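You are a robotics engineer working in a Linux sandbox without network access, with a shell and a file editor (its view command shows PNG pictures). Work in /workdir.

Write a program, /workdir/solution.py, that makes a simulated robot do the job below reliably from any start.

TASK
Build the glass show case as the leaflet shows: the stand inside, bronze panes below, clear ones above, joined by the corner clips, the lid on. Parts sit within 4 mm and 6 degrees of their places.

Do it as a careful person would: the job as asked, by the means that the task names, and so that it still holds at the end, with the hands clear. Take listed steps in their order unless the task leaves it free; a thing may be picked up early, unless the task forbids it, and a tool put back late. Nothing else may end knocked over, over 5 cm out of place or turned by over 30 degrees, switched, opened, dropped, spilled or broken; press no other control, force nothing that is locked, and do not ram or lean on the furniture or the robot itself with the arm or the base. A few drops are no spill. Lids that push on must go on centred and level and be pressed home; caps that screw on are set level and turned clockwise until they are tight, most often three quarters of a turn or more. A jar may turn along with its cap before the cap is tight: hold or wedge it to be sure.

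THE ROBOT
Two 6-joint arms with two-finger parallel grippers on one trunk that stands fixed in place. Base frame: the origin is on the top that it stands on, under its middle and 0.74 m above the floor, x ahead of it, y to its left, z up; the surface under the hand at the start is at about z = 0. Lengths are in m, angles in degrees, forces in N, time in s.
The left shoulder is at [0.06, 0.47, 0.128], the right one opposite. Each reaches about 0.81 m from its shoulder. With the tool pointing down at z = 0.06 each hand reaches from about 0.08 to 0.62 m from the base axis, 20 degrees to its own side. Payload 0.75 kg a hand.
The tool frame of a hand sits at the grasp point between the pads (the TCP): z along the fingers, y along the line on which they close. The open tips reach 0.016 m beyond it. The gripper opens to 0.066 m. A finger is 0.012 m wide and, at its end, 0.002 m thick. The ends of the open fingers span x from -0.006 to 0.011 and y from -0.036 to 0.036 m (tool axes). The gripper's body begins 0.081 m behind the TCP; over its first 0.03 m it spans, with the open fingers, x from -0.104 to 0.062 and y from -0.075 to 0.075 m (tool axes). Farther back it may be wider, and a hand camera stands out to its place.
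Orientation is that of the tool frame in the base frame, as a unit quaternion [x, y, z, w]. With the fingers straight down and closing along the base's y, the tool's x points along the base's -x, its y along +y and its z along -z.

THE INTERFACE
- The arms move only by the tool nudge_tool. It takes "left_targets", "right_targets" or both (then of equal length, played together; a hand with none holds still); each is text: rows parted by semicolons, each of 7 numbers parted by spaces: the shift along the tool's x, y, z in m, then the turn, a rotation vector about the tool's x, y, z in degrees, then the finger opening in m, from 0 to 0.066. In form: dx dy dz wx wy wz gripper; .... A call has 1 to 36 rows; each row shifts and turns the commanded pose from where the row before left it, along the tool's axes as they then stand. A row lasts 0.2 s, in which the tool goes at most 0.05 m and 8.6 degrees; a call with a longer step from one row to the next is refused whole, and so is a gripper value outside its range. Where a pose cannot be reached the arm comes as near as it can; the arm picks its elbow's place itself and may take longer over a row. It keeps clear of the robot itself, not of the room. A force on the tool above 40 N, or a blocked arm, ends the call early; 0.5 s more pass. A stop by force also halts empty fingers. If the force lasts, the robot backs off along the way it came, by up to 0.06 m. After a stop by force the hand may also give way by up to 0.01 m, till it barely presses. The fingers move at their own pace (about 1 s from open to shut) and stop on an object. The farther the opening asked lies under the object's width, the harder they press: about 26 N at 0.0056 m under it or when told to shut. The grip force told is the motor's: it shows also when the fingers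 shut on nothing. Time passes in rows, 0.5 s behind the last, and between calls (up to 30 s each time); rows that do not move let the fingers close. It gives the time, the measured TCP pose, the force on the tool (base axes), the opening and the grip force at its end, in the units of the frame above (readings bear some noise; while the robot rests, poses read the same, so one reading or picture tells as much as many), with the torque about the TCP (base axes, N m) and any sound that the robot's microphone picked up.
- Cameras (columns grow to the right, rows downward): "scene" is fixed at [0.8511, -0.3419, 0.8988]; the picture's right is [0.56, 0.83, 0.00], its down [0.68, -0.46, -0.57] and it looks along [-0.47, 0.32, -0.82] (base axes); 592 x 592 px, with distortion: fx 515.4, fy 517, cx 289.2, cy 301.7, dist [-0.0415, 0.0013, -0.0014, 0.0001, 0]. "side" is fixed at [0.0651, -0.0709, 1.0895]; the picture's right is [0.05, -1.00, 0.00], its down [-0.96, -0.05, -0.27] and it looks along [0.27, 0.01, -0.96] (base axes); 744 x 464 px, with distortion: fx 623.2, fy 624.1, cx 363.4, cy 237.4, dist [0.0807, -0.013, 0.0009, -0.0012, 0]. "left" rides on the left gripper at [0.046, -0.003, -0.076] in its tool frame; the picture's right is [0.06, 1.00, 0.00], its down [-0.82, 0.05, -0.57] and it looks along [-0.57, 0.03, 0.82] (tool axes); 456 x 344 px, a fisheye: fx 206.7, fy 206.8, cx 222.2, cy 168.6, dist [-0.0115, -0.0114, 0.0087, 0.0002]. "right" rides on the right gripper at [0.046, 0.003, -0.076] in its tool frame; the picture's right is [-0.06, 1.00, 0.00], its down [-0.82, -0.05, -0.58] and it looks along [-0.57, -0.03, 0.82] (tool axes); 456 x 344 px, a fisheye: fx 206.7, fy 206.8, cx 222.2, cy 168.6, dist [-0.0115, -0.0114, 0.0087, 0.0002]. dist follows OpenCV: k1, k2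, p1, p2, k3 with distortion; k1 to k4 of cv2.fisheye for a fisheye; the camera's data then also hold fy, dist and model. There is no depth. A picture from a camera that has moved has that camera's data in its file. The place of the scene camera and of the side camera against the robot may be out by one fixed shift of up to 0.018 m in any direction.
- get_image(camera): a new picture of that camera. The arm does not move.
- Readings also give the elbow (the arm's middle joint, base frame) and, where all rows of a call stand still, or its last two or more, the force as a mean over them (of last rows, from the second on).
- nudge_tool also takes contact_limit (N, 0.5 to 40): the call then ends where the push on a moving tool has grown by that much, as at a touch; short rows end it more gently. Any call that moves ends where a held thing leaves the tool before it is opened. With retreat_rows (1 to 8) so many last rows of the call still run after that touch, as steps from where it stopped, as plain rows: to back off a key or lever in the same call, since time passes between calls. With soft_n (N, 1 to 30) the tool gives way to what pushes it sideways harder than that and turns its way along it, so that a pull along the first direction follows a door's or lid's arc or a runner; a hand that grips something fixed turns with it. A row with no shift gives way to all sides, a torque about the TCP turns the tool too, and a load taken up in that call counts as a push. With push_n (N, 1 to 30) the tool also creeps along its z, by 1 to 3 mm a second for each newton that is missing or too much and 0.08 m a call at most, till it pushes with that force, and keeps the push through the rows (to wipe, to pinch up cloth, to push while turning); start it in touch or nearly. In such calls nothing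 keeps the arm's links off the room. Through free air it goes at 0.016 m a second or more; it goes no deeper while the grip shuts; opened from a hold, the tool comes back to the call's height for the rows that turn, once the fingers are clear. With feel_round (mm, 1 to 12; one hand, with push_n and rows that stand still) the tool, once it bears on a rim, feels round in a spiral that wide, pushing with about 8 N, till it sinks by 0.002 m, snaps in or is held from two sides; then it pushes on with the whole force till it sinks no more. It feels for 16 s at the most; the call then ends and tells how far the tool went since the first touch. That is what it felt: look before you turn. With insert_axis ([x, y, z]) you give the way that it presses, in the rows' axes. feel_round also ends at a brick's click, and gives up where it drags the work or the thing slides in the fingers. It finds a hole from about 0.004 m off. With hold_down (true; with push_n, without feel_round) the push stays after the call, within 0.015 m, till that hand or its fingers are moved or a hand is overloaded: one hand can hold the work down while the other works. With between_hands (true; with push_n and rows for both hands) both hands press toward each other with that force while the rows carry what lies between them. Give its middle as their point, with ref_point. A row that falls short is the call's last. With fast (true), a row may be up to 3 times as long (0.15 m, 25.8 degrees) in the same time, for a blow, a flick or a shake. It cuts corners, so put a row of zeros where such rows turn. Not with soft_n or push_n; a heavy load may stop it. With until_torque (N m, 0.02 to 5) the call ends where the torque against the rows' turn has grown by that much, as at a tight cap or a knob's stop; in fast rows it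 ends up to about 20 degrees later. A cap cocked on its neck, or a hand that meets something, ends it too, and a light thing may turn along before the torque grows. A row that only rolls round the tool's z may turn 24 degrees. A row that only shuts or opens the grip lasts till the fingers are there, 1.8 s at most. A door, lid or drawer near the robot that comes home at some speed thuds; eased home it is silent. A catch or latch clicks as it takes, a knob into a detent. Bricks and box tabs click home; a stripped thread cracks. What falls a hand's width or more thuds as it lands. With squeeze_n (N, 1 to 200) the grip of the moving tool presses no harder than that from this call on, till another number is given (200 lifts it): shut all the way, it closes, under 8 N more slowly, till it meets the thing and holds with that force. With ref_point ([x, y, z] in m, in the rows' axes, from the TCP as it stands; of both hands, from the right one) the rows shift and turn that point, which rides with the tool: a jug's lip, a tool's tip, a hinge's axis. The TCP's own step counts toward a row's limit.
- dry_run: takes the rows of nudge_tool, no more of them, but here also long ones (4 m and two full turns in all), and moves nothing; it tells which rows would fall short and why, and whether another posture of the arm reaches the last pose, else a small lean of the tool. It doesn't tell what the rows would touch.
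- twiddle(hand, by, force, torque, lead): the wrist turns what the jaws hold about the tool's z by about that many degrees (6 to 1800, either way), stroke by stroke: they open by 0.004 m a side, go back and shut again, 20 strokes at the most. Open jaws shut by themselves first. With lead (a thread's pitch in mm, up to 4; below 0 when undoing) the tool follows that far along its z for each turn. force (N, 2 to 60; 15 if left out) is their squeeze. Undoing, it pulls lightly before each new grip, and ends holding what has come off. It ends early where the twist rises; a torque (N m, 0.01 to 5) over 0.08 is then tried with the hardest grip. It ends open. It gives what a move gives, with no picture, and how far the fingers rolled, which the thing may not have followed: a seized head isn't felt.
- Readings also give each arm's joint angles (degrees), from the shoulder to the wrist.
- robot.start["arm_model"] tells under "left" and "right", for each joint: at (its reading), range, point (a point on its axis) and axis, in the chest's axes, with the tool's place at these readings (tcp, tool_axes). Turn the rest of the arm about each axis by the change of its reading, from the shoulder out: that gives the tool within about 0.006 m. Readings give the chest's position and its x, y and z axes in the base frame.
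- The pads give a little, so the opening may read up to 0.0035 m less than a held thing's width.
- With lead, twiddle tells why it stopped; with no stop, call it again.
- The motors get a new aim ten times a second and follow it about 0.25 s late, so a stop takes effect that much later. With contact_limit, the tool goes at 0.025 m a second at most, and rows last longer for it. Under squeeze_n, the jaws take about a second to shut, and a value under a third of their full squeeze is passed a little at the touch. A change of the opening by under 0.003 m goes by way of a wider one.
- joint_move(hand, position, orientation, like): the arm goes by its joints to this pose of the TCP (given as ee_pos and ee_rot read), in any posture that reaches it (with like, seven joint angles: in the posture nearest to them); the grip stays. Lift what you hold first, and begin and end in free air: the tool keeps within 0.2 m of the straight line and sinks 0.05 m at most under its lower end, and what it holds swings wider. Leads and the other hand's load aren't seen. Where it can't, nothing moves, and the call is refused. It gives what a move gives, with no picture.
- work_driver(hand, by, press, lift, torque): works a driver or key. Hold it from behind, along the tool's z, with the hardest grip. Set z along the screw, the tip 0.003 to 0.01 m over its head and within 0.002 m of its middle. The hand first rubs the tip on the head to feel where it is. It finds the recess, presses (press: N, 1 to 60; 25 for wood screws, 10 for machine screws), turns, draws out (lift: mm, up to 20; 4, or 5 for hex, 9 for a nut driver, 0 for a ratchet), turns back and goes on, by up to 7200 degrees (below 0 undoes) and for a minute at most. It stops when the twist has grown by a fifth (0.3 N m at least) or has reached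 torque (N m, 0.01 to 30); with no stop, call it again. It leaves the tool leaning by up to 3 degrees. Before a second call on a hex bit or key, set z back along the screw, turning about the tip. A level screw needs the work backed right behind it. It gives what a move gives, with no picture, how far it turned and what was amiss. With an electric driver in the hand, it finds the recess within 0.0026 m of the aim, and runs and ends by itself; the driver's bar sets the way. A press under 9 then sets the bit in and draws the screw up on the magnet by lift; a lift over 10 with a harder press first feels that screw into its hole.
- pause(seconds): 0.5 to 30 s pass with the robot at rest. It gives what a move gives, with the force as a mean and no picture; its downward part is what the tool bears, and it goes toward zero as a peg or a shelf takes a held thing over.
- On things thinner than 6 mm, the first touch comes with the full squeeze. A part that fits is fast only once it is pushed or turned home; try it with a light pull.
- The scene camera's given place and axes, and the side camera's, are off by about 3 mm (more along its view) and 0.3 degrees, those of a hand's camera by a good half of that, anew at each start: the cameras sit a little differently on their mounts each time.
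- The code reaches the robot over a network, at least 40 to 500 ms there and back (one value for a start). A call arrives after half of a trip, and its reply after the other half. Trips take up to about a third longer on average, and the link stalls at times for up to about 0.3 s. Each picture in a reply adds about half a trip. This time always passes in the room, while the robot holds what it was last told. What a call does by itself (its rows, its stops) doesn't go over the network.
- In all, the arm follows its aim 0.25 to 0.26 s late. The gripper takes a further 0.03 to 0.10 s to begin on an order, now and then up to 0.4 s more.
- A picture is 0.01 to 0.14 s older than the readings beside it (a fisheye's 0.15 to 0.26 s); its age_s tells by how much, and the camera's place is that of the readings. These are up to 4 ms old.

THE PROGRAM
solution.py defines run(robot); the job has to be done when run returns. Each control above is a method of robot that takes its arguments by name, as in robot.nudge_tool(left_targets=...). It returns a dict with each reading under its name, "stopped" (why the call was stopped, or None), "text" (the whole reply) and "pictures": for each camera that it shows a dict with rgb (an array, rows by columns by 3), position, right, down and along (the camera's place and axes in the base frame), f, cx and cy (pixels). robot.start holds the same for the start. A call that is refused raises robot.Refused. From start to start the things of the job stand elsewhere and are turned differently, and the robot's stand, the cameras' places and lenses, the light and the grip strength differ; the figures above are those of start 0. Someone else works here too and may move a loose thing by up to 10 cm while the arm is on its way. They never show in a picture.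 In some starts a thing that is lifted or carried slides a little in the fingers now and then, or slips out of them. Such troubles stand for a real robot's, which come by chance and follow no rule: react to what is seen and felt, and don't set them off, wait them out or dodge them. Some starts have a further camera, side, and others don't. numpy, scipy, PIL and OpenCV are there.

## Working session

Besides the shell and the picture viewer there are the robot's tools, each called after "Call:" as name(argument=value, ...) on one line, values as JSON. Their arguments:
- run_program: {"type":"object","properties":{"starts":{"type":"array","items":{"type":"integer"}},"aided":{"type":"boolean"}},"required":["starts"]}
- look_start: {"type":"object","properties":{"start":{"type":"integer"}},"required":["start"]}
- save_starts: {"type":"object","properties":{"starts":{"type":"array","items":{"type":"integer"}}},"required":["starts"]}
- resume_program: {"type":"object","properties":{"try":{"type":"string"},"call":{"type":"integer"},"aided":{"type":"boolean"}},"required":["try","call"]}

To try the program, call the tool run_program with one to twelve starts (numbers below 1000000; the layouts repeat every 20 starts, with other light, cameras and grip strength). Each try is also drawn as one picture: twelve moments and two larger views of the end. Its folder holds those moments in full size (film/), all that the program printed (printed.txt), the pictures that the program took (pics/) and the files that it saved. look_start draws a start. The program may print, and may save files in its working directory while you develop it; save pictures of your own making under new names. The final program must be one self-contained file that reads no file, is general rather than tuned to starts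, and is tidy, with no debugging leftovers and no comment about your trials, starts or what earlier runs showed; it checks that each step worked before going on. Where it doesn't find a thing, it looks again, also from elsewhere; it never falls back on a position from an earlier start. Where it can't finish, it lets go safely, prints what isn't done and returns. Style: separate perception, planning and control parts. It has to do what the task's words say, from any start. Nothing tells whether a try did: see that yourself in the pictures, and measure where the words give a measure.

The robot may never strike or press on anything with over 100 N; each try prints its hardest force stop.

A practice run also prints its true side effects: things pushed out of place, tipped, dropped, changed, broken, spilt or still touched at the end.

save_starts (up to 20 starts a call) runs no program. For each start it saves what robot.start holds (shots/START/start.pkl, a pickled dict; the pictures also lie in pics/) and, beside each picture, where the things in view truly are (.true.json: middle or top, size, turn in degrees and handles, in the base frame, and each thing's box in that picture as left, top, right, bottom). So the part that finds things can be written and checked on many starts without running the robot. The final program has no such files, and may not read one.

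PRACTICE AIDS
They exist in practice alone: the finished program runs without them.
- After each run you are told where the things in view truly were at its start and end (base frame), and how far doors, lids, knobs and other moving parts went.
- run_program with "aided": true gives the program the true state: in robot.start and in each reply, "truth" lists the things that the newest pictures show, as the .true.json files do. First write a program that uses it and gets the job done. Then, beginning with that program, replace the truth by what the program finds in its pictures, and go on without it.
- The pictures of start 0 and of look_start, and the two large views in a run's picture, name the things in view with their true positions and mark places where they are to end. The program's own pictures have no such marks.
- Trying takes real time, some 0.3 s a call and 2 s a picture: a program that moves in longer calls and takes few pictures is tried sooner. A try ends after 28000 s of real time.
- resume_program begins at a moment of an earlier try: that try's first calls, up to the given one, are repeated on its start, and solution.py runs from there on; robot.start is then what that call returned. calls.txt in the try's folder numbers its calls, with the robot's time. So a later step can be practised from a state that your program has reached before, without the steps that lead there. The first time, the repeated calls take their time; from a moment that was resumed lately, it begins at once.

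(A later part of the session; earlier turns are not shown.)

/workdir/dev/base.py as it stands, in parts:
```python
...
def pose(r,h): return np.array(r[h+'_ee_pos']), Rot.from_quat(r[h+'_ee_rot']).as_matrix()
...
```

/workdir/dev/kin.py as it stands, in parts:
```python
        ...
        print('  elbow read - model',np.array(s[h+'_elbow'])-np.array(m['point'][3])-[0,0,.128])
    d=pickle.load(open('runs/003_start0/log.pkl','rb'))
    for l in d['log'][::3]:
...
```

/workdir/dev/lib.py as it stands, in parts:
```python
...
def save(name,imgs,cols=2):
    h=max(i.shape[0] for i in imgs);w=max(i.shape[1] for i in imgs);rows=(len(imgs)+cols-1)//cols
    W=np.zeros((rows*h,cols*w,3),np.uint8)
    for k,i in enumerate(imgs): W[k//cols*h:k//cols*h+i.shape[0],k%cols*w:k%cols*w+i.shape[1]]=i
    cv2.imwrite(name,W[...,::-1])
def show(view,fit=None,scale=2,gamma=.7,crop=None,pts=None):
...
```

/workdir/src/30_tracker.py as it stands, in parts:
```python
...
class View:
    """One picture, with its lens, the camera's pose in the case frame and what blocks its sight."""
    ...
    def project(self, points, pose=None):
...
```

```bash
cd /workdir; cat src/30_tracker.py src/20_shapes.py dev/lib.py
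```

```text
# ======================================================================================
# Perception: pictures, and fitting edge models to them
# ======================================================================================

class View:
    """One picture, with its lens, the camera's pose in the case frame and what blocks its sight."""

    def __init__(self, picture):
        self.rgb = np.asarray(picture["rgb"])[..., :3].astype(np.float32)
        self.smooth = cv2.GaussianBlur(self.rgb, (0, 0), 0.6)
        self.focal = np.array([picture["f"], picture.get("fy", picture["f"])], float)
        self.centre = np.array([picture["cx"], picture["cy"]], float)
        self.dist = np.r_[np.asarray(picture.get("dist", []), float), np.zeros(5)]
        self.fisheye = picture.get("model") == "fisheye"
        left, _, right = np.linalg.svd(np.array([picture["right"], picture["down"], picture["along"]], float).T)
        self.read_pose = frame(left @ right, picture["position"])
        self.pose = self.read_pose
        self.blockers = []

    def project(self, points, pose=None):
        pose = self.pose if pose is None else pose
        local = (points - pose[:3, 3]) @ pose[:3, :3]
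        k = self.dist
        if self.fisheye:
            radius = np.hypot(local[..., 0], local[..., 1]) + 1e-12
            angle = np.arctan2(radius, local[..., 2])
            a2 = np.minimum(angle ** 2, 1.5)
            bent = angle * (1 + a2 * (k[0] + a2 * (k[1] + a2 * (k[2] + a2 * k[3]))))
            flat = local[..., :2] * (bent / radius)[..., None]
        else:
            x, y = np.moveaxis(local[..., :2] / np.maximum(local[..., 2:], 1e-3), -1, 0)
            r2 = np.minimum(x * x + y * y, 1.5)
            gain = 1 + r2 * (k[0] + r2 * (k[1] + r2 * k[4]))
            flat = np.stack([x * gain + 2 * k[2] * x * y + k[3] * (r2 + 2 * x * x),
                             y * gain + 2 * k[3] * x * y + k[2] * (r2 + 2 * y * y)], -1)
        return flat * self.focal + self.centre

    def rays(self, pixels):
        """Unit lines of sight through pixels, in the case frame."""
        flat = (np.asarray(pixels, float) - self.centre) / self.focal
        bent = np.linalg.norm(flat, axis=-1) + 1e-12
        k, true = self.dist, bent
        for _ in range(5):
            a2 = np.minimum(true ** 2, 1.5)
            higher = k[2] + a2 * k[3] if self.fisheye else k[4]
            true = bent / (1 + a2 * (k[0] + a2 * (k[1] + a2 * higher)))
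        angle = true if self.fisheye else np.arctan(true)
        local = np.concatenate([flat * (np.sin(angle) / bent)[..., None], np.cos(angle)[..., None]], -1)
        return local @ self.pose[:3, :3].T

    def inside(self, pixels, margin=4):
        height, width = self.rgb.shape[:2]
        good = ((pixels >= margin) & (pixels <= np.array([width, height]) - 1 - margin)).all(-1)
        if self.fisheye:
            good &= np.linalg.norm(pixels - self.centre, axis=-1) < 0.49 * width - margin
        return good

    def sees(self, points, solids=(), pose=None):
        """Which points are in the picture and hidden neither by the robot nor by the solids."""
        pose = self.pose if pose is None else pose
        eye = pose[:3, 3]
        good = self.inside(self.project(points, pose))
        moved = pose @ inverse(self.pose)
        for solid, grown in [(s.at(moved), 0.0) for s in self.blockers] + [(s, -0.35 * MM) for s in solids]:
            if good.any():
                good[good] = ~solid.hides(eye, points[good], grown)
        return good

    def colours(self, pixels, image=None):
        image = self.smooth if image is None else image
        flat = np.asarray(pixels, np.float32).reshape(-1, 2)
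        count = len(flat)
        grid = np.zeros((count // 1000 + 1, 1000, 2), np.float32)
        grid.reshape(-1, 2)[:count] = flat
        values = cv2.remap(image, grid, None, cv2.INTER_LINEAR, borderMode=cv2.BORDER_REPLICATE)
        return values.reshape(-1, *image.shape[2:])[:count].reshape(*np.shape(pixels)[:-1], *image.shape[2:])


class Marks:
    """Points on a shape's edges, each with the change of colour expected on crossing it outward."""

    FIELDS = ("points", "tangents", "outward", "contrast", "weights")

    def __init__(self, points, tangents, outward, contrast, weights):
        self.points = np.asarray(points, float).reshape(-1, 3)
        count = len(self.points)
        self.tangents, self.outward, self.contrast = (
            np.broadcast_to(np.asarray(v, float), (count, 3)) for v in (tangents, outward, contrast))
        self.weights = np.broadcast_to(np.asarray(weights, float), count)

    def __getitem__(self, chosen):
        return Marks(*(getattr(self, name)[chosen] for name in self.FIELDS))

    @staticmethod
    def join(parts):
        return Marks(*(np.concatenate([getattr(part, name) for part in parts]) for name in Marks.FIELDS))


def line_marks(start, end, outward, contrast, eye, weight=1.0):
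    """Marks along a straight edge, evenly spread as the eye sees them."""
    start, end = np.asarray(start, float), np.asarray(end, float)
    steps = np.linspace(0, 1, 17)[:, None]
    sight = unit(start + steps * (end - start) - eye)
    swept = np.r_[0, np.cumsum(np.linalg.norm(np.diff(sight, axis=0), axis=1))]
    count = int(swept[-1] / 0.018)
    where = np.interp((np.arange(count) + 0.5) / max(count, 1) * swept[-1], swept, steps[:, 0])
    return Marks(start + where[:, None] * (end - start), unit(end - start), outward, contrast, weight)


def circle_marks(radius, height, contrast, eye, weight=1.0):
    count = int(np.clip(2 * np.pi * radius / np.linalg.norm(eye - height * EZ) / 0.016, 8, 60))
    points = ring(radius, height, count)
    outward = unit(points * (1, 1, 0))
    return Marks(points, np.cross(EZ, outward), outward, contrast, weight)


class Probe:
    """The edges found in a picture across one shape's marks."""

    PEAKS = 4

    def __init__(self, view, camera, shape, pose, solids, reach):
        self.view = view
        marks = shape.marks(apply(inverse(pose), camera[:3, 3]))
        marks = marks[view.sees(apply(pose, marks.points), solids, camera)]
        self.points, self.weights = marks.points, marks.weights
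        self.pixels, along, out = (view.project(apply(pose, marks.points + 0.1 * MM * step), camera)
                                   for step in (0, marks.tangents, marks.outward))
        along = unit(along - self.pixels)
        normals = along[:, ::-1] * (1, -1)
        self.normals = normals * np.where(((out - self.pixels) * normals).sum(1) < 0, -1, 1)[:, None]
        self.offsets, self.strengths = self.find_edges(along, marks.contrast, reach)

    def find_edges(self, along, contrast, reach):
        steps = np.arange(-reach - 2, reach + 3)
        line = self.pixels[:, None] + steps[:, None] * self.normals[:, None]
        profile = sum(self.view.colours(line + side * along[:, None]) for side in (-1.3, 0, 1.3)) / 3
        slope = (profile[:, 2:] - profile[:, :-2]) / 2
        light = profile.mean(-1)
        light = (light[:, 2:] + light[:, :-2]) / 2 + 30
        signed = np.einsum("nsc,nc->ns", slope, contrast)
        response = np.where(contrast.any(1)[:, None], signed, np.sqrt((slope ** 2).mean(-1)))
        response = response * self.view.inside(line[:, 1:-1], 2)
        before, middle, after = response[:, :-2], response[:, 1:-1], response[:, 2:]
        level = np.where((middle > before) & (middle >= after) & (middle > 0), middle / light[:, 1:-1], 0)
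        places = steps[2:-2] + (before - after) / np.minimum(before - 2 * middle + after, -1e-6) / 2
        best = np.argsort(-level, axis=1)[:, :self.PEAKS + reach // 8]
        level = np.take_along_axis(level, best, 1)
        return np.clip(np.take_along_axis(places, best, 1), -99, 99), level ** 2 / (level ** 2 + 0.045 ** 2)

    def travel(self, camera, pose):
        """How far the marks move across their edges when camera and shape take these poses."""
        return ((self.view.project(apply(pose, self.points), camera) - self.pixels) * self.normals).sum(1)


class Fit:
    """Finds the parameters x (a priori standard normal) for which shapes lie on the edges in pictures.

    layout(x) lists (view, camera pose, shape, shape's pose); solids(x) lists what may hide marks.
    """

    CLUTTER = 0.15
    TRUST = 0.3

    def __init__(self, layout, size, solids, reaches=(8, 3), tries=1500, start=None):
        self.x = np.zeros(size) if start is None else np.array(start, float)
        for index, reach in enumerate(reaches):
            hiders = solids(self.x)
            self.probes = [Probe(*item, hiders, reach) for item in layout(self.x)]
            self.offsets, self.strengths, self.weights = (
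                np.concatenate([getattr(probe, name) for probe in self.probes])
                for name in ("offsets", "strengths", "weights"))
            self.slopes = np.stack([
                np.concatenate([probe.travel(camera, pose) for probe, (_, camera, _, pose)
                                in zip(self.probes, layout(self.x + step))]) / 0.01
                for step in 0.01 * np.eye(size)], 1)
            widths = [w for w in (8.0, 4.0, 2.5) if w < reach / 3] + [1.5, 1.1, 0.8, 0.7, 0.7]
            seeds = self.seeds(tries, reach, widths[0]) if index == 0 and tries else np.zeros((1, size))
            step = self.climb(seeds, widths)
            self.misses = self.offsets - (self.slopes @ step)[:, None]
            self.x = self.x + step
        self.covariance = np.linalg.inv(self.information + np.eye(size))

    def seeds(self, tries, reach, width):
        """The most promising of many steps drawn from the prior."""
        grid = np.arange(-reach - 4, reach + 5)
        table = (self.strengths[..., None] * np.exp(-0.5 * ((self.offsets[..., None] - grid) / width) ** 2)).sum(1)
        table = (self.weights[:, None] * np.log(self.CLUTTER + np.minimum(table, 1))).astype(np.float32)
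        random = np.random.default_rng(0)
        steps = random.normal(size=(tries, len(self.x))) * random.uniform(0.3, 1.4, (tries, 1))
        steps[0] = 0
        some = slice(None, None, len(table) // 400 + 1)
        cells = np.clip(np.rint(steps @ self.slopes[some].T).astype(int) - grid[0], 0, len(grid) - 1)
        scores = table[some][np.arange(cells.shape[1]), cells].sum(1)
        return steps[np.r_[0, np.argsort(-scores)[:11]]]

    def climb(self, steps, widths):
        """Improves each step while narrowing what counts as a hit; gives the best one."""
        for width in np.repeat(widths, 2):
            misses = self.offsets - (steps @ self.slopes.T)[..., None]
            hits = self.strengths * np.exp(-0.5 * (misses / width) ** 2)
            total = hits.sum(-1)
            scores = self.TRUST * np.log(self.CLUTTER + np.minimum(total, 1)) @ self.weights
            scores -= 0.5 * ((self.x + steps) ** 2).sum(1)
            share = self.TRUST * self.weights / (self.CLUTTER + total) / width ** 2
            information = (self.slopes.T * (share * total)[:, None]) @ self.slopes
            pull = (share * (hits * misses).sum(-1)) @ self.slopes - self.x - steps
            steps = steps + np.linalg.solve(information + np.eye(len(self.x)), pull[..., None])[..., 0]
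        best = scores.argmax()
        self.information, self.score = information[best], scores[best]
        return steps[best]

    def support(self, chosen=None):
        """The share of the chosen probes' marks that lie on an edge, and the number of these marks."""
        ends = np.cumsum([len(probe.points) for probe in self.probes])
        owner = np.searchsorted(ends, np.arange(ends[-1]), side="right")
        taken = self.weights * (1 if chosen is None else np.isin(owner, chosen))
        hit = (self.strengths * np.exp(-0.5 * (self.misses / 0.9) ** 2)).max(1, initial=0)
        return (taken @ hit) / (taken.sum() + 1e-9), taken.sum()


ANY = np.zeros(3)
BRIGHTER = np.full(3, 1 / 3)
GREENER = np.array([-1.5, 1.5, 0])
def finger_solids(width):
    blade = [(x, y, 18.5) for x in (-7, 8.5) for y in (-1.0, 4.5)] + [(19, 0.5, -50), (19, 31, -50), (-31, 6, -56), (-31, 31, -56), (-13,-0.5,-5)]
    root = [(x, y, z) for x, z in ((24, -42), (32, -47), (32, -57), (24, -81), (-31, -81), (-31, -53)) for y in (2, 30)]
    return [Solid((np.array(p) * MM + (0, width / 2, 0)) * (1, side, 1)) for p in (blade, root) for side in (1, -1)]
PALM = box((-.104,.036),(-.075,.075),(-.111,-.079))
class Pane:
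    def __init__(s,rim): s.rim=np.array(rim,float); s.half=np.array([54.5,2.5,54.5])*MM
    def marks(s,eye):
        m=[];w,t,_=s.half
        for out,along in ((EX,EZ),(-EX,EZ),(EZ,EX),(-EZ,EX)):
            facing=eye@out>w
            for side in (1,-1):
                mid=out*w+EY*t*side
                m.append(line_marks(mid-along*w,mid+along*w,EY*side,-s.rim,eye,.5 if facing else .25))
        return Marks.join(m)
BRONZE=Pane(-BRIGHTER);CLEAR=Pane((-.9,.5,.1))
import os; os.environ["OMP_NUM_THREADS"]="1"; os.environ["OPENBLAS_NUM_THREADS"]="1"
import glob,pickle,time,sys
for f in sorted(glob.glob('/workdir/src/*.py')): exec(compile(open(f).read(),f,'exec'))
np.set_printoptions(precision=2,suppress=True,linewidth=170)
def save(name,imgs,cols=2):
    h=max(i.shape[0] for i in imgs);w=max(i.shape[1] for i in imgs);rows=(len(imgs)+cols-1)//cols
    W=np.zeros((rows*h,cols*w,3),np.uint8)
    for k,i in enumerate(imgs): W[k//cols*h:k//cols*h+i.shape[0],k%cols*w:k%cols*w+i.shape[1]]=i
    cv2.imwrite(name,W[...,::-1])
def show(view,fit=None,scale=2,gamma=.7,crop=None,pts=None):
    img=cv2.resize((255*(view.rgb/255)**gamma).astype(np.uint8),None,fx=scale,fy=scale,interpolation=cv2.INTER_CUBIC)
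    def dot(u,col):
        u=(u+.5)*scale-.5
        if np.abs(u).max()<5000: cv2.circle(img,(int(u[0]*16),int(u[1]*16)),14 if scale>1.5 else 9,col,-1,cv2.LINE_AA,4)
    if fit is not None:
        k=0
        for p in fit.probes:
            n=len(p.points)
            if p.view is view:
                mv=(fit.offsets-fit.misses)[k:k+n,0]; hit=(fit.strengths*np.exp(-.5*(fit.misses/.9)**2))[k:k+n].max(1,initial=0)
                for u,h in zip(p.pixels+mv[:,None]*p.normals,hit): dot(u,(0,80,255) if h>.4 else (255,0,0))
            k+=n
    if pts is not None:
        for u in view.project(pts): dot(u,(255,0,255))
    if crop is not None:
        x0,y0,x1,y1=[int(c*scale) for c in crop]; img=img[max(y0,0):y1,max(x0,0):x1]
    return img
def tool_of(r,h): return frame(Rotation.from_quat(r[h+'_ee_rot']).as_matrix(),r[h+'_ee_pos'])
```

```bash
cd /workdir; cat dev/base.py dev/t.py dev/t3.py
```

```text
import numpy as np, time, pickle
from scipy.spatial.transform import Rotation as Rot
def rx(a): c,s=np.cos(a),np.sin(a); return np.array([[1,0,0],[0,c,-s],[0,s,c]])
def ry(a): c,s=np.cos(a),np.sin(a); return np.array([[c,0,s],[0,1,0],[-s,0,c]])
def rz(a): c,s=np.cos(a),np.sin(a); return np.array([[c,-s,0],[s,c,0],[0,0,1]])
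SH={'left':np.array([.06,.47,.128]),'right':np.array([.06,-.47,.128])}
SG={'left':np.array([-1,1,1,-1,1,-1]),'right':np.ones(6)}
UP=np.array([.05955,0,.3]);FORE=.3;TOOL=.1998
LO=np.radians([-175,-104,13,-175,-105,-175]);HI=np.radians([175,70,178,175,126,175])
def fk(h,u,jac=False):
    R1=rz(u[0]);R2=R1@ry(u[1]);e=SH[h]+R2@UP;R3=R2@ry(u[2]);w=e+R3[:,2]*FORE
    R4=R3@rz(u[3]);R5=R4@ry(u[4]);R=R5@rz(u[5]);p=w+R[:,2]*TOOL
    if not jac: return p,R
    A=np.array([[0,0,1],R1[:,1],R1[:,1],R3[:,2],R4[:,1],R[:,2]]);P=np.array([SH[h],SH[h],e,w,w,w])
    return p,R,np.vstack([np.cross(A,p-P).T,A.T])
def ik(h,p,R,near=None):
    w=p-R[:,2]*TOOL-SH[h];u1=np.arctan2(w[1],w[0]);r=np.hypot(w[0],w[1]);d=np.hypot(r,w[2]);a=np.linalg.norm(UP);off=np.arctan2(UP[0],UP[2])
    c=(d*d-a*a-FORE**2)/(2*a*FORE)
    if abs(c)>=1: return None
    b=np.arccos(c);u3=b+off;u2=np.arctan2(r,w[2])-np.arctan2(FORE*np.sin(b),a+FORE*c)-off
    M=(rz(u1)@ry(u2+u3)).T@R
    u=np.array([u1,u2,u3,np.arctan2(M[1,2],M[0,2]),np.arccos(M[2,2]),np.arctan2(M[2,1],-M[2,0])])
    return u if np.all(u>LO) and np.all(u<HI) else None
def pose(r,h): return np.array(r[h+'_ee_pos']), Rot.from_quat(r[h+'_ee_rot']).as_matrix()
def joints(r,h): return np.radians(np.delete(r[h+'_joint angles'],2))*SG[h]
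def rows(p0,R0,p1,R1,g,step=0.04,ang=8):
    rv=Rot.from_matrix(R0.T@R1).as_rotvec()
    n=int(max(1,np.ceil(np.linalg.norm(p1-p0)/step),np.ceil(np.degrees(np.linalg.norm(rv))/ang)))
    out=[];R=R0
    for i in range(n):
        d=R.T@(p1-p0)/n
        out.append(list(d)+list(np.degrees(rv/n))+[g]); R=R@Rot.from_rotvec(rv/n).as_matrix()
    return out
def txt(rs): return '; '.join(' '.join('%.6f'%v for v in r) for r in rs)
def down(yaw,pitch=0,roll=0): return Rot.from_euler('z',yaw,degrees=True).as_matrix()@np.diag([-1.,1,-1])@Rot.from_euler('yx',[pitch,roll],degrees=True).as_matrix()
class B:
    def __init__(s,robot):
        s.r=robot; s.last=robot.start; s.log=[]; s.pics=[]
        s.cmd={h:pose(robot.start,h) for h in('left','right')}; s.g={'left':.066,'right':.066}
    def rec(s,tag,h,r):
        s.last=r; s.log.append(dict(tag=tag,h=h,cmd=s.cmd[h],r={k:v for k,v in r.items() if k!='pictures'}))
    def go(s,h,p,R,g=None,hold=1,tag='',step=.04,quiet=False,**kw):
        if g is not None: s.g[h]=g
        p=np.array(p,float)
        if ik(h,p,R) is None: print('UNREACHABLE',tag,p); return None
        rs=rows(*s.cmd[h],p,R,s.g[h],step)+[[0]*6+[s.g[h]]]*hold
        while rs:
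            r=s.r.nudge_tool(**{h+'_targets':txt(rs[:36])},**kw); rs=rs[36:]
        s.cmd[h]=(p,R)
        pm,Rm=pose(r,h)
        if r['stopped'] or 'out of reach' in r['text']:
            print('!!',r['stopped'],[l for l in r['text'].split('\n') if 'out of' in l]); s.cmd[h]=(pm,Rm)
        s.rec(tag,h,r)
        if not quiet: print(tag,h,np.round(p,4),'err',np.round((pm-p)*1000,1),np.round(np.degrees(Rot.from_matrix(Rm@R.T).as_rotvec()),2),r[h+'_force'],r[h+'_width'])
        return r
    def pic(s,c,tag=''):
        r=s.r.get_image(camera=c); p=r['pictures'][c]
        s.pics.append(dict(tag=tag,cam=c,p=p,read={k:v for k,v in s.last.items() if k!='pictures'},truth=r.get('truth'))); return p
    def save(s,name='log.pkl'): pickle.dump(dict(log=s.log,pics=s.pics,start={k:v for k,v in s.r.start.items()}),open(name,'wb'))
def jrows(h,cmd,u1,g):
    u0=ik(h,*cmd)
    for n in range(1,200):
        P=[fk(h,u0+(u1-u0)*t) for t in np.linspace(0,1,n+1)]
        out=[list(a[1].T@(b[0]-a[0]))+list(np.degrees(Rot.from_matrix(a[1].T@b[1]).as_rotvec()))+[g] for a,b in zip(P,P[1:])]
        o=np.array(out)
        if np.linalg.norm(o[:,:3],axis=1).max()<.04 and np.linalg.norm(o[:,3:6],axis=1).max()<8: return out,min(p[0][2] for p in P)
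def jgo(s,h,p,R,hold=2,tag=''):
    p=np.array(p,float);u=ik(h,p,R)
    rs,_=jrows(h,s.cmd[h],u,s.g[h]); rs+=[[0]*6+[s.g[h]]]*hold; bad=False
    while rs and not bad:
        r=s.r.nudge_tool(**{h+'_targets':txt(rs[:36])}); rs=rs[36:]
        bad=r['stopped'] or 'out of reach' in r['text']
    s.cmd[h]=(p,R)
    if bad:
        print('!!',r['stopped'],[l for l in r['text'].split('\n') if not l.startswith(('left_','right_','chest'))]); sync(s,h,*pose(r,h))
    else: s.rec(tag,h,r)
    return r
def sync(s,h,p,R):
    r=s.r.joint_move(hand=h,position=list(p),orientation=list(Rot.from_matrix(R).as_quat())); s.cmd[h]=(np.array(p),R); s.rec('sync',h,r)
B.jgo=jgo;B.sync=sync
exec(open('dev/lib.py').read())
class Lines:
    def __init__(s,f): s.marks=f
def sq(r,z,con,w,cond=lambda e,n:True,L=None):
    def f(eye):
        m=[line_marks([0,0,0],[0,0,1e-5],EX,ANY,eye)]
        for k in range(4):
            R=rot(EZ,k*np.pi/2);n=R@EX;l=L or r
            if cond(eye,n): m.append(line_marks(R@(r,-l,z),R@(r,l,z),n,con,eye,w))
        return Marks.join(m)
    return Lines(f)
def board(eye):
    m=[];c=[(.195,-.42),(.195,.42),(-.135,.42),(-.135,-.42)]
    for k in range(4):
        n=rot(EZ,k*np.pi/2)@EX;a=np.r_[c[k],.015]
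        if (eye-a)@n<0: m.append(line_marks(a,np.r_[c[(k+1)%4],.015],n,[-1,0,0],eye))
    return Marks.join(m)
I=np.eye(4)
shapes={'board':(Lines(board),I),'far':(sq(.082,.043,BRIGHTER,1,lambda e,n:e@n<.082),I),'near':(sq(.082,.043,ANY,.2,lambda e,n:e@n>.09),I),
 'nearfoot':(sq(.082,.025,BRIGHTER,.2,lambda e,n:e@n>.09,.056),I),
 'felt':(sq(.055,.043,-GREENER,.3),I),'groove_o_far':(sq(.0645,.043,BRIGHTER,.3,lambda e,n:e@n<.06,.055),I),'groove_o_near':(sq(.0645,.043,BRIGHTER,.3,lambda e,n:e@n>.07,.055),I),
 'hole':(Lines(lambda e:circle_marks(.015,.043,ANY,e,.5)),I)}
for i in range(4):
    shapes['b%d'%i]=(BRONZE,shift(.005+.042*i,.175,.0695)@turn(EZ,np.pi/2));shapes['c%d'%i]=(CLEAR,shift(.005+.042*i,-.175,.0695)@turn(EZ,np.pi/2))
solids=[box((-.082,.082),(-.082,.082),(.015,.043)),box((-.012,.149),(.132,.218),(.015,.031)),box((-.012,.149),(-.218,-.132),(.015,.031))]
out=pickle.load(open('dev/cal.pkl','rb'));res={k:[] for k in shapes};new={};ims=[]
for st in out:
  new[st]=[]
  for p,P,sup,info in out[st]:
    v=View(p['p']);v.pose=P;h=p['cam'];tool=P@inverse(v.read_pose)@tool_of(p['read'],h)
    v.blockers=[s.at(tool) for s in finger_solids(.066)+[PALM]]
    S=np.r_[[8*MM]*3,[1.5*DEG]*3]
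    f=Fit(lambda x:[(v,v.pose@motion(x*S),s,M) for s,M in shapes.values()],6,lambda x:solids,(7,3),500)
    P2=v.pose@motion(f.x*S);new[st].append((p,P2,f.support(),f.information/np.outer(S,S)))
    if st==9 and len(new[st])%11==3: ims.append(show(v,f,2))
    k=0
    for name,pr in zip(shapes,f.probes):
        n=len(pr.points);hit=(f.strengths*np.exp(-.5*(f.misses/1.5)**2))[k:k+n];ms=f.misses[k:k+n][np.arange(n),hit.argmax(1)]
        dist=np.linalg.norm(apply(shapes[name][1],pr.points)-P2[:3,3],axis=1)
        res[name].append(np.c_[ms,hit.max(1,initial=0),dist]);k+=n
  print(st,np.array([o[2][0] for o in new[st]]).mean())
for k,r in res.items():
    r=np.vstack(r);g=r[:,1]>.3;near=r[:,2]<.22
    print(k,len(r),'hit %.2f'%g.mean(),'px near %.2f far %.2f sd %.2f'%(np.median(r[g&near,0]),np.median(r[g&~near,0]),r[g,0].std()))
pickle.dump(new,open('dev/cal2.pkl','wb'));save('v/a.png',ims[:4],2)
exec(open('dev/lib.py').read())
ns={};exec(open('dev/base.py').read(),ns);fk,ik,joints=ns['fk'],ns['ik'],ns['joints']
cal=pickle.load(open('dev/cal2.pkl','rb'));C={0:[.305,0,0],9:[.255,-.05,0],5:[.305,-.05,0]}
def grav(h,u):
    p,R,J=fk(h,u,True);w=p-R[:,2]*.2;e=ns['SH'][h]+ns['rz'](u[0])@ns['ry'](u[1])@ns['UP'];s=ns['SH'][h]
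    A=J[3:].T;P=[s,s,e,w,w,w];tau=np.zeros(6)
    for m,c,n in((.8,s+.7*(e-s),2),(.75,e+.55*(w-e),3),(.9,w+R@[-.008,0,.09],6)):
        for j in range(n): tau[j]+=A[j]@np.cross(c-P[j],[0,0,-9.81*m])
    return tau
for st in cal:
  d=pickle.load(open(f'runs/006_start{st}/log.pkl','rb'))
  for h in('left','right'):
    rows=[]
    for p,P,sup,info in cal[st]:
        if p['cam']!=h: continue
        v=View(p['p']);read=inverse(shift(*C[st]))@v.read_pose;u=joints(p['read'],h);tp,R,J=fk(h,u,True)
        e=motion_of(inverse(read)@P);Rc=read[:3,:3];r=v.read_pose[:3,3]-tp
        Jc=np.vstack([Rc.T@(J[:3]+np.cross(J[3:].T,r).T),Rc.T@J[3:]])
        L=[l for l in d['log'] if l['r']['clock']<=p['read']['clock'] and l['h']==h];dirn=np.sign(u-joints(L[-2]['r'],h))
        Bs=np.zeros((6,6));Bs[:3,:3]=Rc.T;Bs[:3,3:]=Rc.T@np.cross(np.eye(3),read[:3,3]).T;Bs[3:,3:]=Rc.T
        cov=np.linalg.inv(info+np.eye(6))+np.diag([.3e-3**2]*3+[(.05*DEG)**2]*3)
        rows.append((e,Jc,grav(h,u),dirn,np.linalg.cholesky(np.linalg.inv(cov)).T,Bs,u))
    for name in('off','off+flex','+backlash','+gsign','+scale','+base'):
        def A(r):
            e,Jc,g,dn,_,Bs,u=r;a=[Jc*2*DEG,np.diag([2e-3]*3+[.3*DEG]*3)]
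            if name!='off':a.append(Jc*g*np.array([0,.3,.3,2,2,2])*DEG)
            if name=='+backlash':a.append(Jc*dn*.5*DEG)
            if name=='+gsign':a.append(Jc*np.tanh(g/.05)*.5*DEG)
            if name=='+scale':a.append(Jc*np.sin(u)*1*DEG);a.append(Jc*np.cos(u)*1*DEG)
            if name=='+base':a.append(Bs*np.r_[[5e-3]*3,[.5*DEG]*3])
            return np.hstack(a)
        M=np.vstack([r[4]@A(r) for r in rows]);y=np.concatenate([r[4]@r[0] for r in rows]);x=np.linalg.solve(M.T@M+np.eye(M.shape[1]),M.T@y)
        E=np.array([r[0]-A(r)@x for r in rows])/np.r_[[MM]*3,[DEG]*3]
        print(st,h,'%-9s'%name,'chi %.2f'%(y-M@x).std(),E.std(0),*((x[:6]*2,x[6:9]*2,x[12:18]*[0,.3,.3,2,2,2]) if name=='off+flex' else [x[18:]] if name in('+backlash','+gsign') else []))
```

View /workdir/start0/pics/000_scene.png

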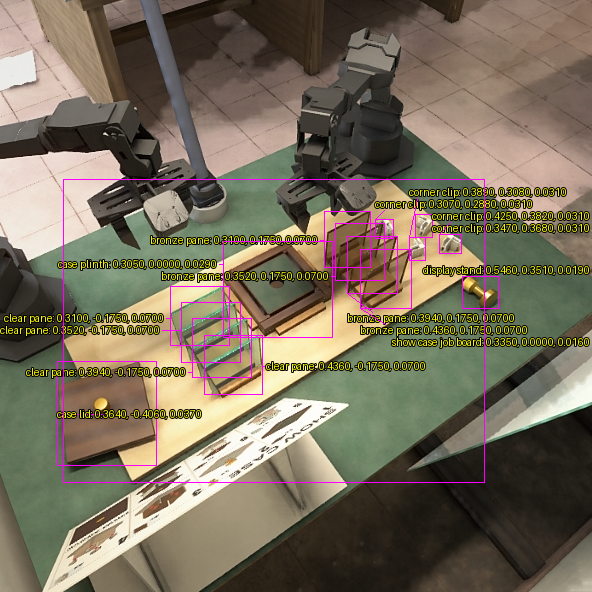

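View /workdir/start0/pics/000_side.png

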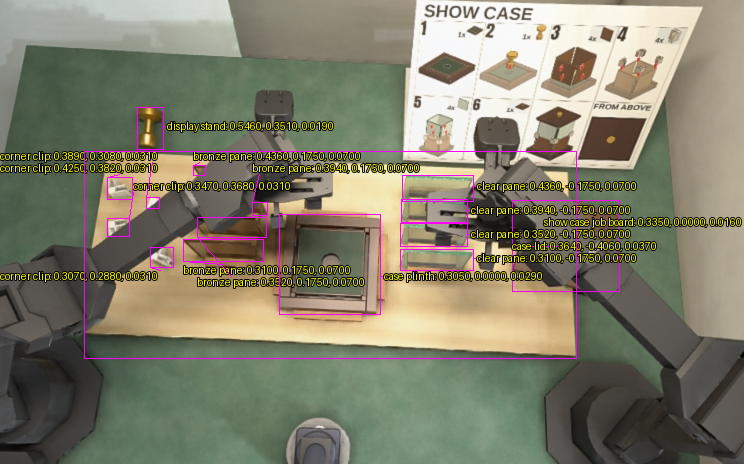

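```bash
cd /workdir; cat shots/0/pics/000_scene.true.json | head -c 5000; ls shots/0/pics runs/003_start0 runs/003_start0/pics runs/004_start0/pics; cat dev/vis0.py
```

```text
{"time_s": 0.0, "things": [{"name": "display stand", "centre": [0.546, 0.351, 0.019], "size": [0.044, 0.044, 0.068], "yaw": 83.0, "tilt": 83, "foot_top_z": [-0.016, 0.054], "box": [462, 276, 498, 308]}, {"name": "case lid", "centre": [0.364, -0.406, 0.037], "size": [0.152, 0.152, 0.043], "yaw": -104.0, "tilt": 0, "foot_top_z": [0.015, 0.058], "box": [57, 361, 156, 465]}, {"name": "bronze pane", "centre": [0.31, 0.175, 0.07], "size": [0.109, 0.005, 0.109], "yaw": -90.0, "tilt": 0, "foot_top_z": [0.015, 0.124], "box": [324, 211, 370, 267]}, {"name": "clear pane", "centre": [0.31, -0.175, 0.07], "size": [0.109, 0.005, 0.109], "yaw": -90.0, "tilt": 0, "foot_top_z": [0.015, 0.124], "box": [170, 286, 229, 345]}, {"name": "corner clip", "centre": [0.347, 0.368, 0.031], "size": [0.029, 0.029, 0.031], "yaw": 16.0, "tilt": 0, "foot_top_z": [0.015, 0.046], "box": [415, 214, 432, 237]}, {"name": "bronze pane", "centre": [0.352, 0.175, 0.07], "size": [0.109, 0.005, 0.109], "yaw": -90.0, "tilt": 0, "foot_top_z": [0.015, 0.124], "box": [335, 223, 384, 280]}, {"name": "clear pane", "centre": [0.352, -0.175, 0.07], "size": [0.109, 0.005, 0.109], "yaw": -90.0, "tilt": 0, "foot_top_z": [0.015, 0.124], "box": [181, 302, 240, 362]}, {"name": "corner clip", "centre": [0.307, 0.288, 0.031], "size": [0.029, 0.029, 0.031], "yaw": 73.0, "tilt": 0, "foot_top_z": [0.015, 0.046], "box": [375, 219, 393, 238]}, {"name": "bronze pane", "centre": [0.394, 0.175, 0.07], "size": [0.109, 0.005, 0.109], "yaw": -90.0, "tilt": 0, "foot_top_z": [0.015, 0.124], "box": [347, 236, 397, 293]}, {"name": "clear pane", "centre": [0.394, -0.175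, 0.07], "size": [0.109, 0.005, 0.109], "yaw": -90.0, "tilt": 0, "foot_top_z": [0.015, 0.124], "box": [192, 318, 251, 377]}, {"name": "corner clip", "centre": [0.425, 0.382, 0.031], "size": [0.029, 0.029, 0.031], "yaw": 103.0, "tilt": 0, "foot_top_z": [0.015, 0.046], "box": [439, 234, 461, 253]}, {"name": "bronze pane", "centre": [0.436, 0.175, 0.07], "size": [0.109, 0.005, 0.109], "yaw": -90.0, "tilt": 0, "foot_top_z": [0.015, 0.124], "box": [360, 249, 411, 308]}, {"name": "clear pane", "centre": [0.436, -0.175, 0.07], "size": [0.109, 0.005, 0.109], "yaw": -90.0, "tilt": 0, "foot_top_z": [0.015, 0.124], "box": [204, 335, 262, 394]}, {"name": "corner clip", "centre": [0.389, 0.308, 0.031], "size": [0.029, 0.029, 0.031], "yaw": -12.0, "tilt": 0, "foot_top_z": [0.015, 0.046], "box": [409, 237, 425, 260]}, {"name": "case plinth", "centre": [0.305, 0.0, 0.029], "size": [0.164, 0.164, 0.028], "yaw": -90.0, "tilt": 0, "foot_top_z": [0.015, 0.043], "box": [223, 241, 332, 337]}, {"name": "show case job board", "centre": [0.335, 0.0, 0.016], "size": [0.84, 0.33, 0.031], "yaw": -90.0, "tilt": 0, "foot_top_z": [0.0, 0.031], "box": [63, 179, 484, 482]}]}runs/003_start0:
calls.txt
film
film.png
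log.pkl
pics
printed.txt
solution.py

runs/003_start0/pics:
000_left.json
000_left.png
000_right.json
000_right.png
000_scene.json
000_scene.png
000_side.json
000_side.png
002_left.json
002_left.png
004_left.json
004_left.png
006_left.json
006_left.png
009_left.json
009_left.png
011_left.json
011_left.png
015_left.json
015_left.png
017_left.json
017_left.png
019_left.json
019_left.png
022_left.json
022_left.png
024_left.json
024_left.png
026_left.json
026_left.png
029_left.json
029_left.png
031_left.json
031_left.png
033_left.json
033_left.png
036_left.json
036_left.png
038_left.json
038_left.png
042_left.json
042_left.png
044_left.json
044_left.png
047_left.json
047_left.png
049_left.json
049_left.png
053_right.json
053_right.png
055_right.json
055_right.png
059_right.json
059_right.png
061_right.json
061_right.png

runs/004_start0/pics:
000_left.json
000_left.png
000_right.json
000_right.png
000_scene.json
000_scene.png
000_side.json
000_side.png
126_left.json
126_left.png
128_left.json
128_left.png
131_left.json
131_left.png
133_left.json
133_left.png
135_left.json
135_left.png
137_left.json
137_left.png
140_left.json
140_left.png
142_left.json
142_left.png
144_left.json
144_left.png
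146_left.json
146_left.png
149_left.json
149_left.png
151_left.json
151_left.png
153_left.json
153_left.png
155_left.json
155_left.png

shots/0/pics:
000_left.json
000_left.png
000_left.true.json
000_right.json
000_right.png
000_right.true.json
000_scene.json
000_scene.png
000_scene.true.json
000_side.json
000_side.png
000_side.true.json
import numpy as np, cv2, pickle
from scipy.spatial.transform import Rotation as Rot
def T(R=None,p=None):
    M=np.eye(4)
    if R is not None: M[:3,:3]=R
    if p is not None: M[:3,3]=p
    return M
def expm(d): return T(Rot.from_rotvec(d[3:]).as_matrix(),d[:3])
def logm(M): return np.r_[M[:3,3],Rot.from_matrix(M[:3,:3]).as_rotvec()]
def app(M,P): return P@M[:3,:3].T+M[:3,3]
class Cam:
    def __init__(s,p):
        s.rgb=p['rgb'];s.f=np.array([p['f'],p.get('fy',p['f'])]);s.c=np.array([p['cx'],p['cy']]);s.k=np.array(p['dist']);s.fish=p['model']=='fisheye'
        U,_,V=np.linalg.svd(np.array([p['right'],p['down'],p['along']]).T); s.T=T(U@V,p['position']); s.read=s.T.copy()
    def proj(s,P,M=None):
        M=s.T if M is None else M
        Q=(P-M[:3,3])@M[:3,:3];k=s.k
        if s.fish:
            r=np.hypot(Q[...,0],Q[...,1])+1e-12;t=np.arctan2(r,Q[...,2]);t2=np.minimum(t*t,2.2)
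            d=t*(1+t2*(k[0]+t2*(k[1]+t2*(k[2]+t2*k[3]))));xy=Q[...,:2]*(d/r)[...,None]
        else:
            x,y=Q[...,0]/Q[...,2],Q[...,1]/Q[...,2];r2=x*x+y*y;g=1+r2*(k[0]+r2*(k[1]+r2*k[4]))
            xy=np.stack([x*g+2*k[2]*x*y+k[3]*(r2+2*x*x),y*g+k[2]*(r2+2*y*y)+2*k[3]*x*y],-1)
        return xy*s.f+s.c
def seg_points(segs,step):
    P=[];D=[];I=[]
    for i,(a,b) in enumerate(segs):
        a=np.array(a,float);b=np.array(b,float);L=np.linalg.norm(b-a);n=max(1,int(L/step))
        t=(np.arange(n)+.5)/n;P.append(a+t[:,None]*(b-a));D.append(np.tile((b-a)/L,(n,1)));I+= [i]*n
    return np.vstack(P),np.vstack(D),np.array(I)
def rect(x0,x1,y0,y1,z): 
    c=[(x0,y0,z),(x1,y0,z),(x1,y1,z),(x0,y1,z)];return [(c[i],c[(i+1)%4]) for i in range(4)]
def draw(cam,segs,M=None,scale=3,col=(255,0,255),img=None,crop=None,gamma=.7):
    if img is None: img=cv2.resize((255*(cam.rgb/255)**gamma).astype(np.uint8),None,fx=scale,fy=scale,interpolation=cv2.INTER_CUBIC)
    P,_,_=seg_points(segs,.002)
    if M is not None: P=app(M,P)
    for u in (cam.proj(P)+.5)*scale-.5:
        if 0<=u[0]<img.shape[1]-1 and 0<=u[1]<img.shape[0]-1: img[int(round(u[1])),int(round(u[0]))]=col
    return img
def save(name,imgs,cols=2):
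    h=max(i.shape[0] for i in imgs);w=max(i.shape[1] for i in imgs);rows=(len(imgs)+cols-1)//cols
    W=np.zeros((rows*h,cols*w,3),np.uint8)
    for k,i in enumerate(imgs): W[k//cols*h:k//cols*h+i.shape[0],k%cols*w:k%cols*w+i.shape[1]]=i
    cv2.imwrite(name,W[...,::-1])
```

```bash
cd /workdir; cat > dev/t4.py <<'E'
exec(open('dev/lib.py').read())
d=pickle.load(open('runs/004_start0/log.pkl','rb'))
ims=[]
for p in d['pics']:
    v=View(p['p']); u=v.project(np.array([[.347,.368,.031]]))[0]
    print(p['tag'],v.pose[:3,3]*1000,u)
    ims.append(show(v,None,4,.8,crop=(u[0]-50,u[1]-45,u[0]+50,u[1]+45)))
save('v/a.png',ims,4)
E
python3 dev/t4.py
```

```text
clip [304.1 353.1 155.2] [225.47 113.89]
clip [273.8 344.2 114.3] [223.51  89.53]
clip [324.2 327.4 151. ] [219.55 120.9 ]
clip [313.4 297.5 121.1] [230.2   85.63]
clip [363.3 324.1 145.6] [221.23 122.42]
clip [370.4 294.7 118.6] [222.92  86.52]
clip [302.8 388.1 148.5] [224.73 122.4 ]
clip [277.8 402.1 114.3] [228.2   90.28]
clip [329.6 414.2 150.5] [223.77 119.9 ]
clip [323.4 442.1 113.6] [225.65  88.97]
clip [364.8 411.5 150.6] [224.15 117.14]
clip [380.  437.4 116.7] [226.78  84.22]
clip [392.6 384.2 145.2] [220.88 120.78]
clip [419.9 391.  117.3] [222.25  84.5 ]
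```

View /workdir/v/a.png

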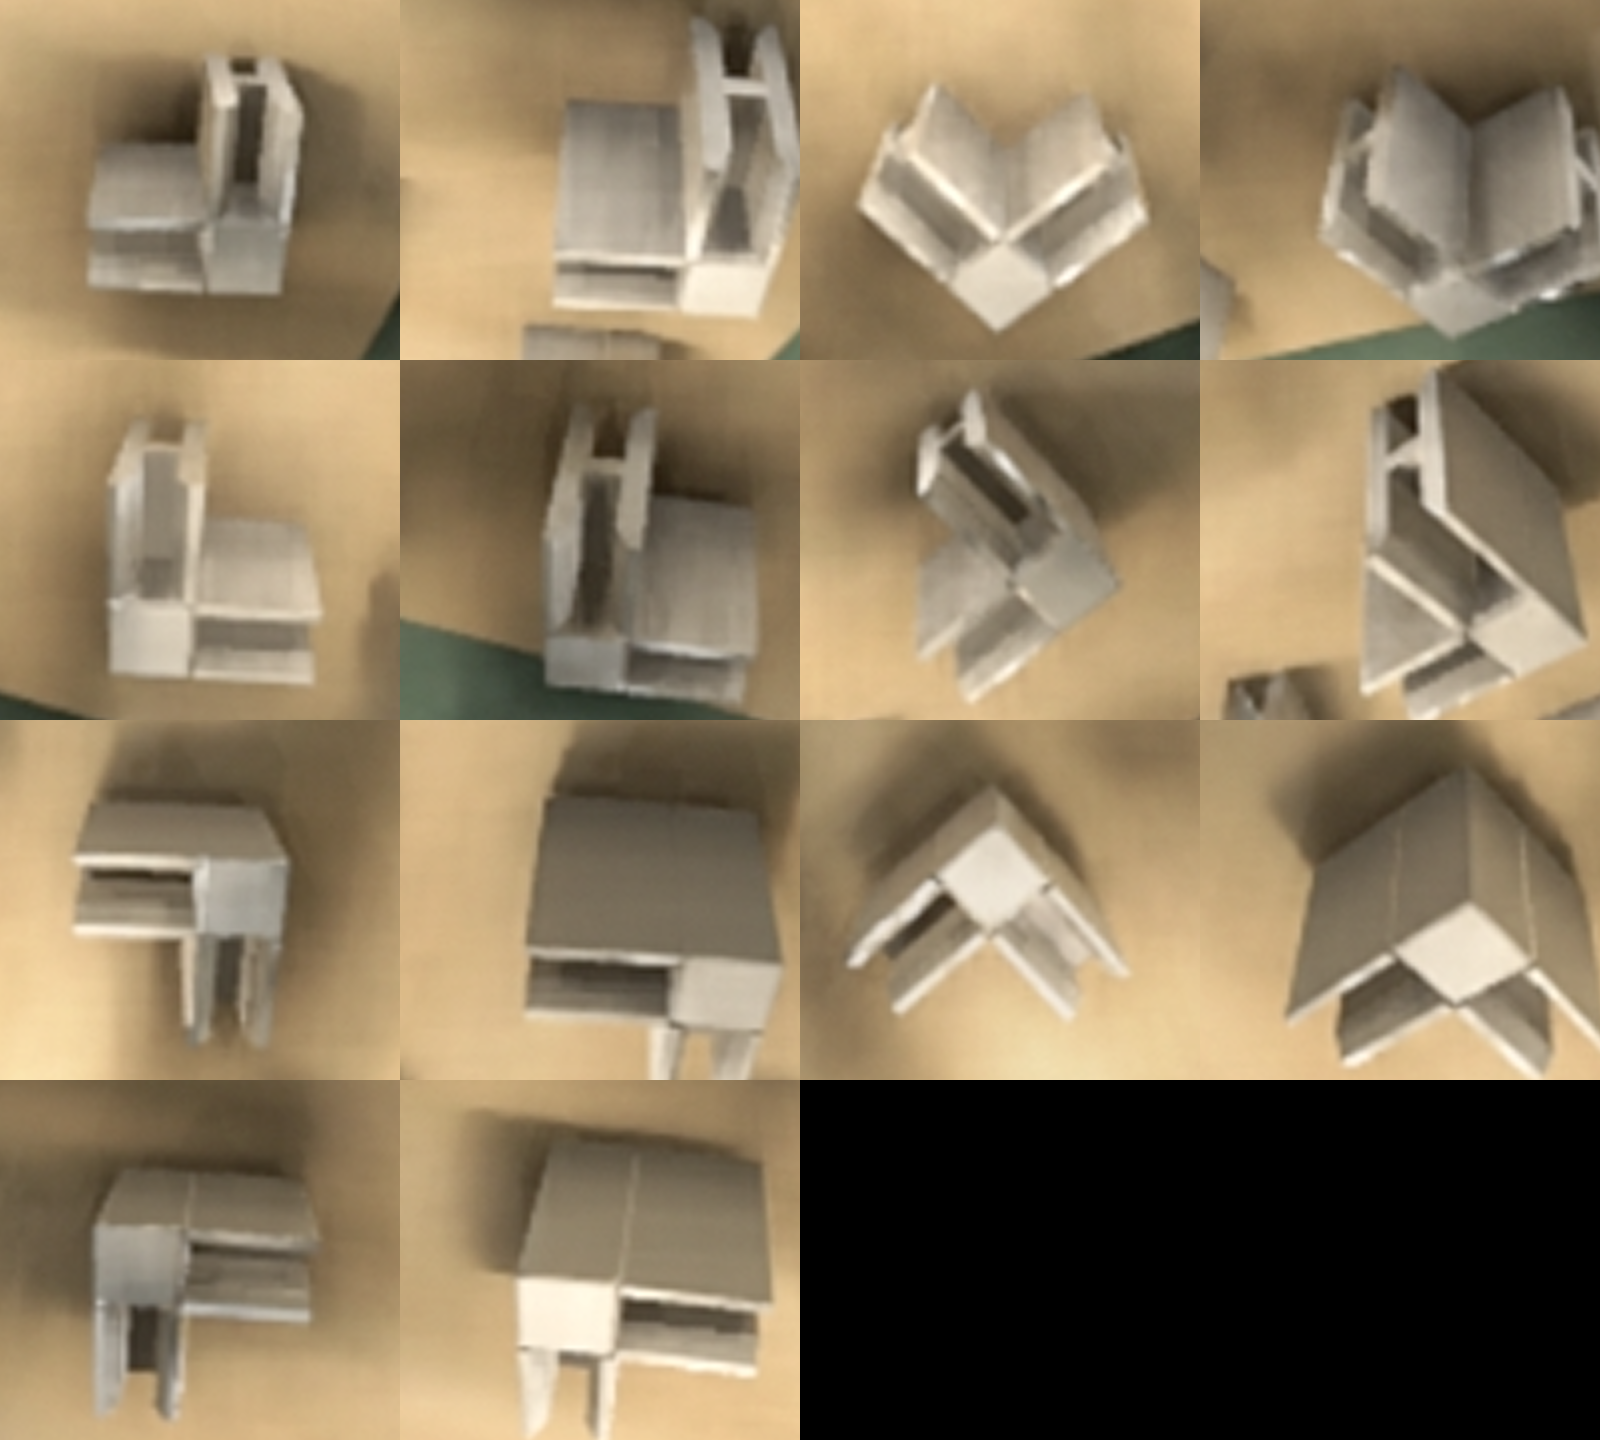

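```bash
cd /workdir; cat > dev/t4.py <<'E'
exec(open('dev/lib.py').read())
d=pickle.load(open('runs/003_start0/log.pkl','rb'))
ims=[]
for i,p in enumerate(d['pics']):
    v=View(p['p'])
    im=show(v,None,.75,.7); cv2.putText(im,'%d %s'%(i,p['tag']),(5,15),0,.5,(255,255,255),1); ims.append(im)
save('v/a.png',ims,5)
E
python3 dev/t4.py
```

```text
(no output)
```

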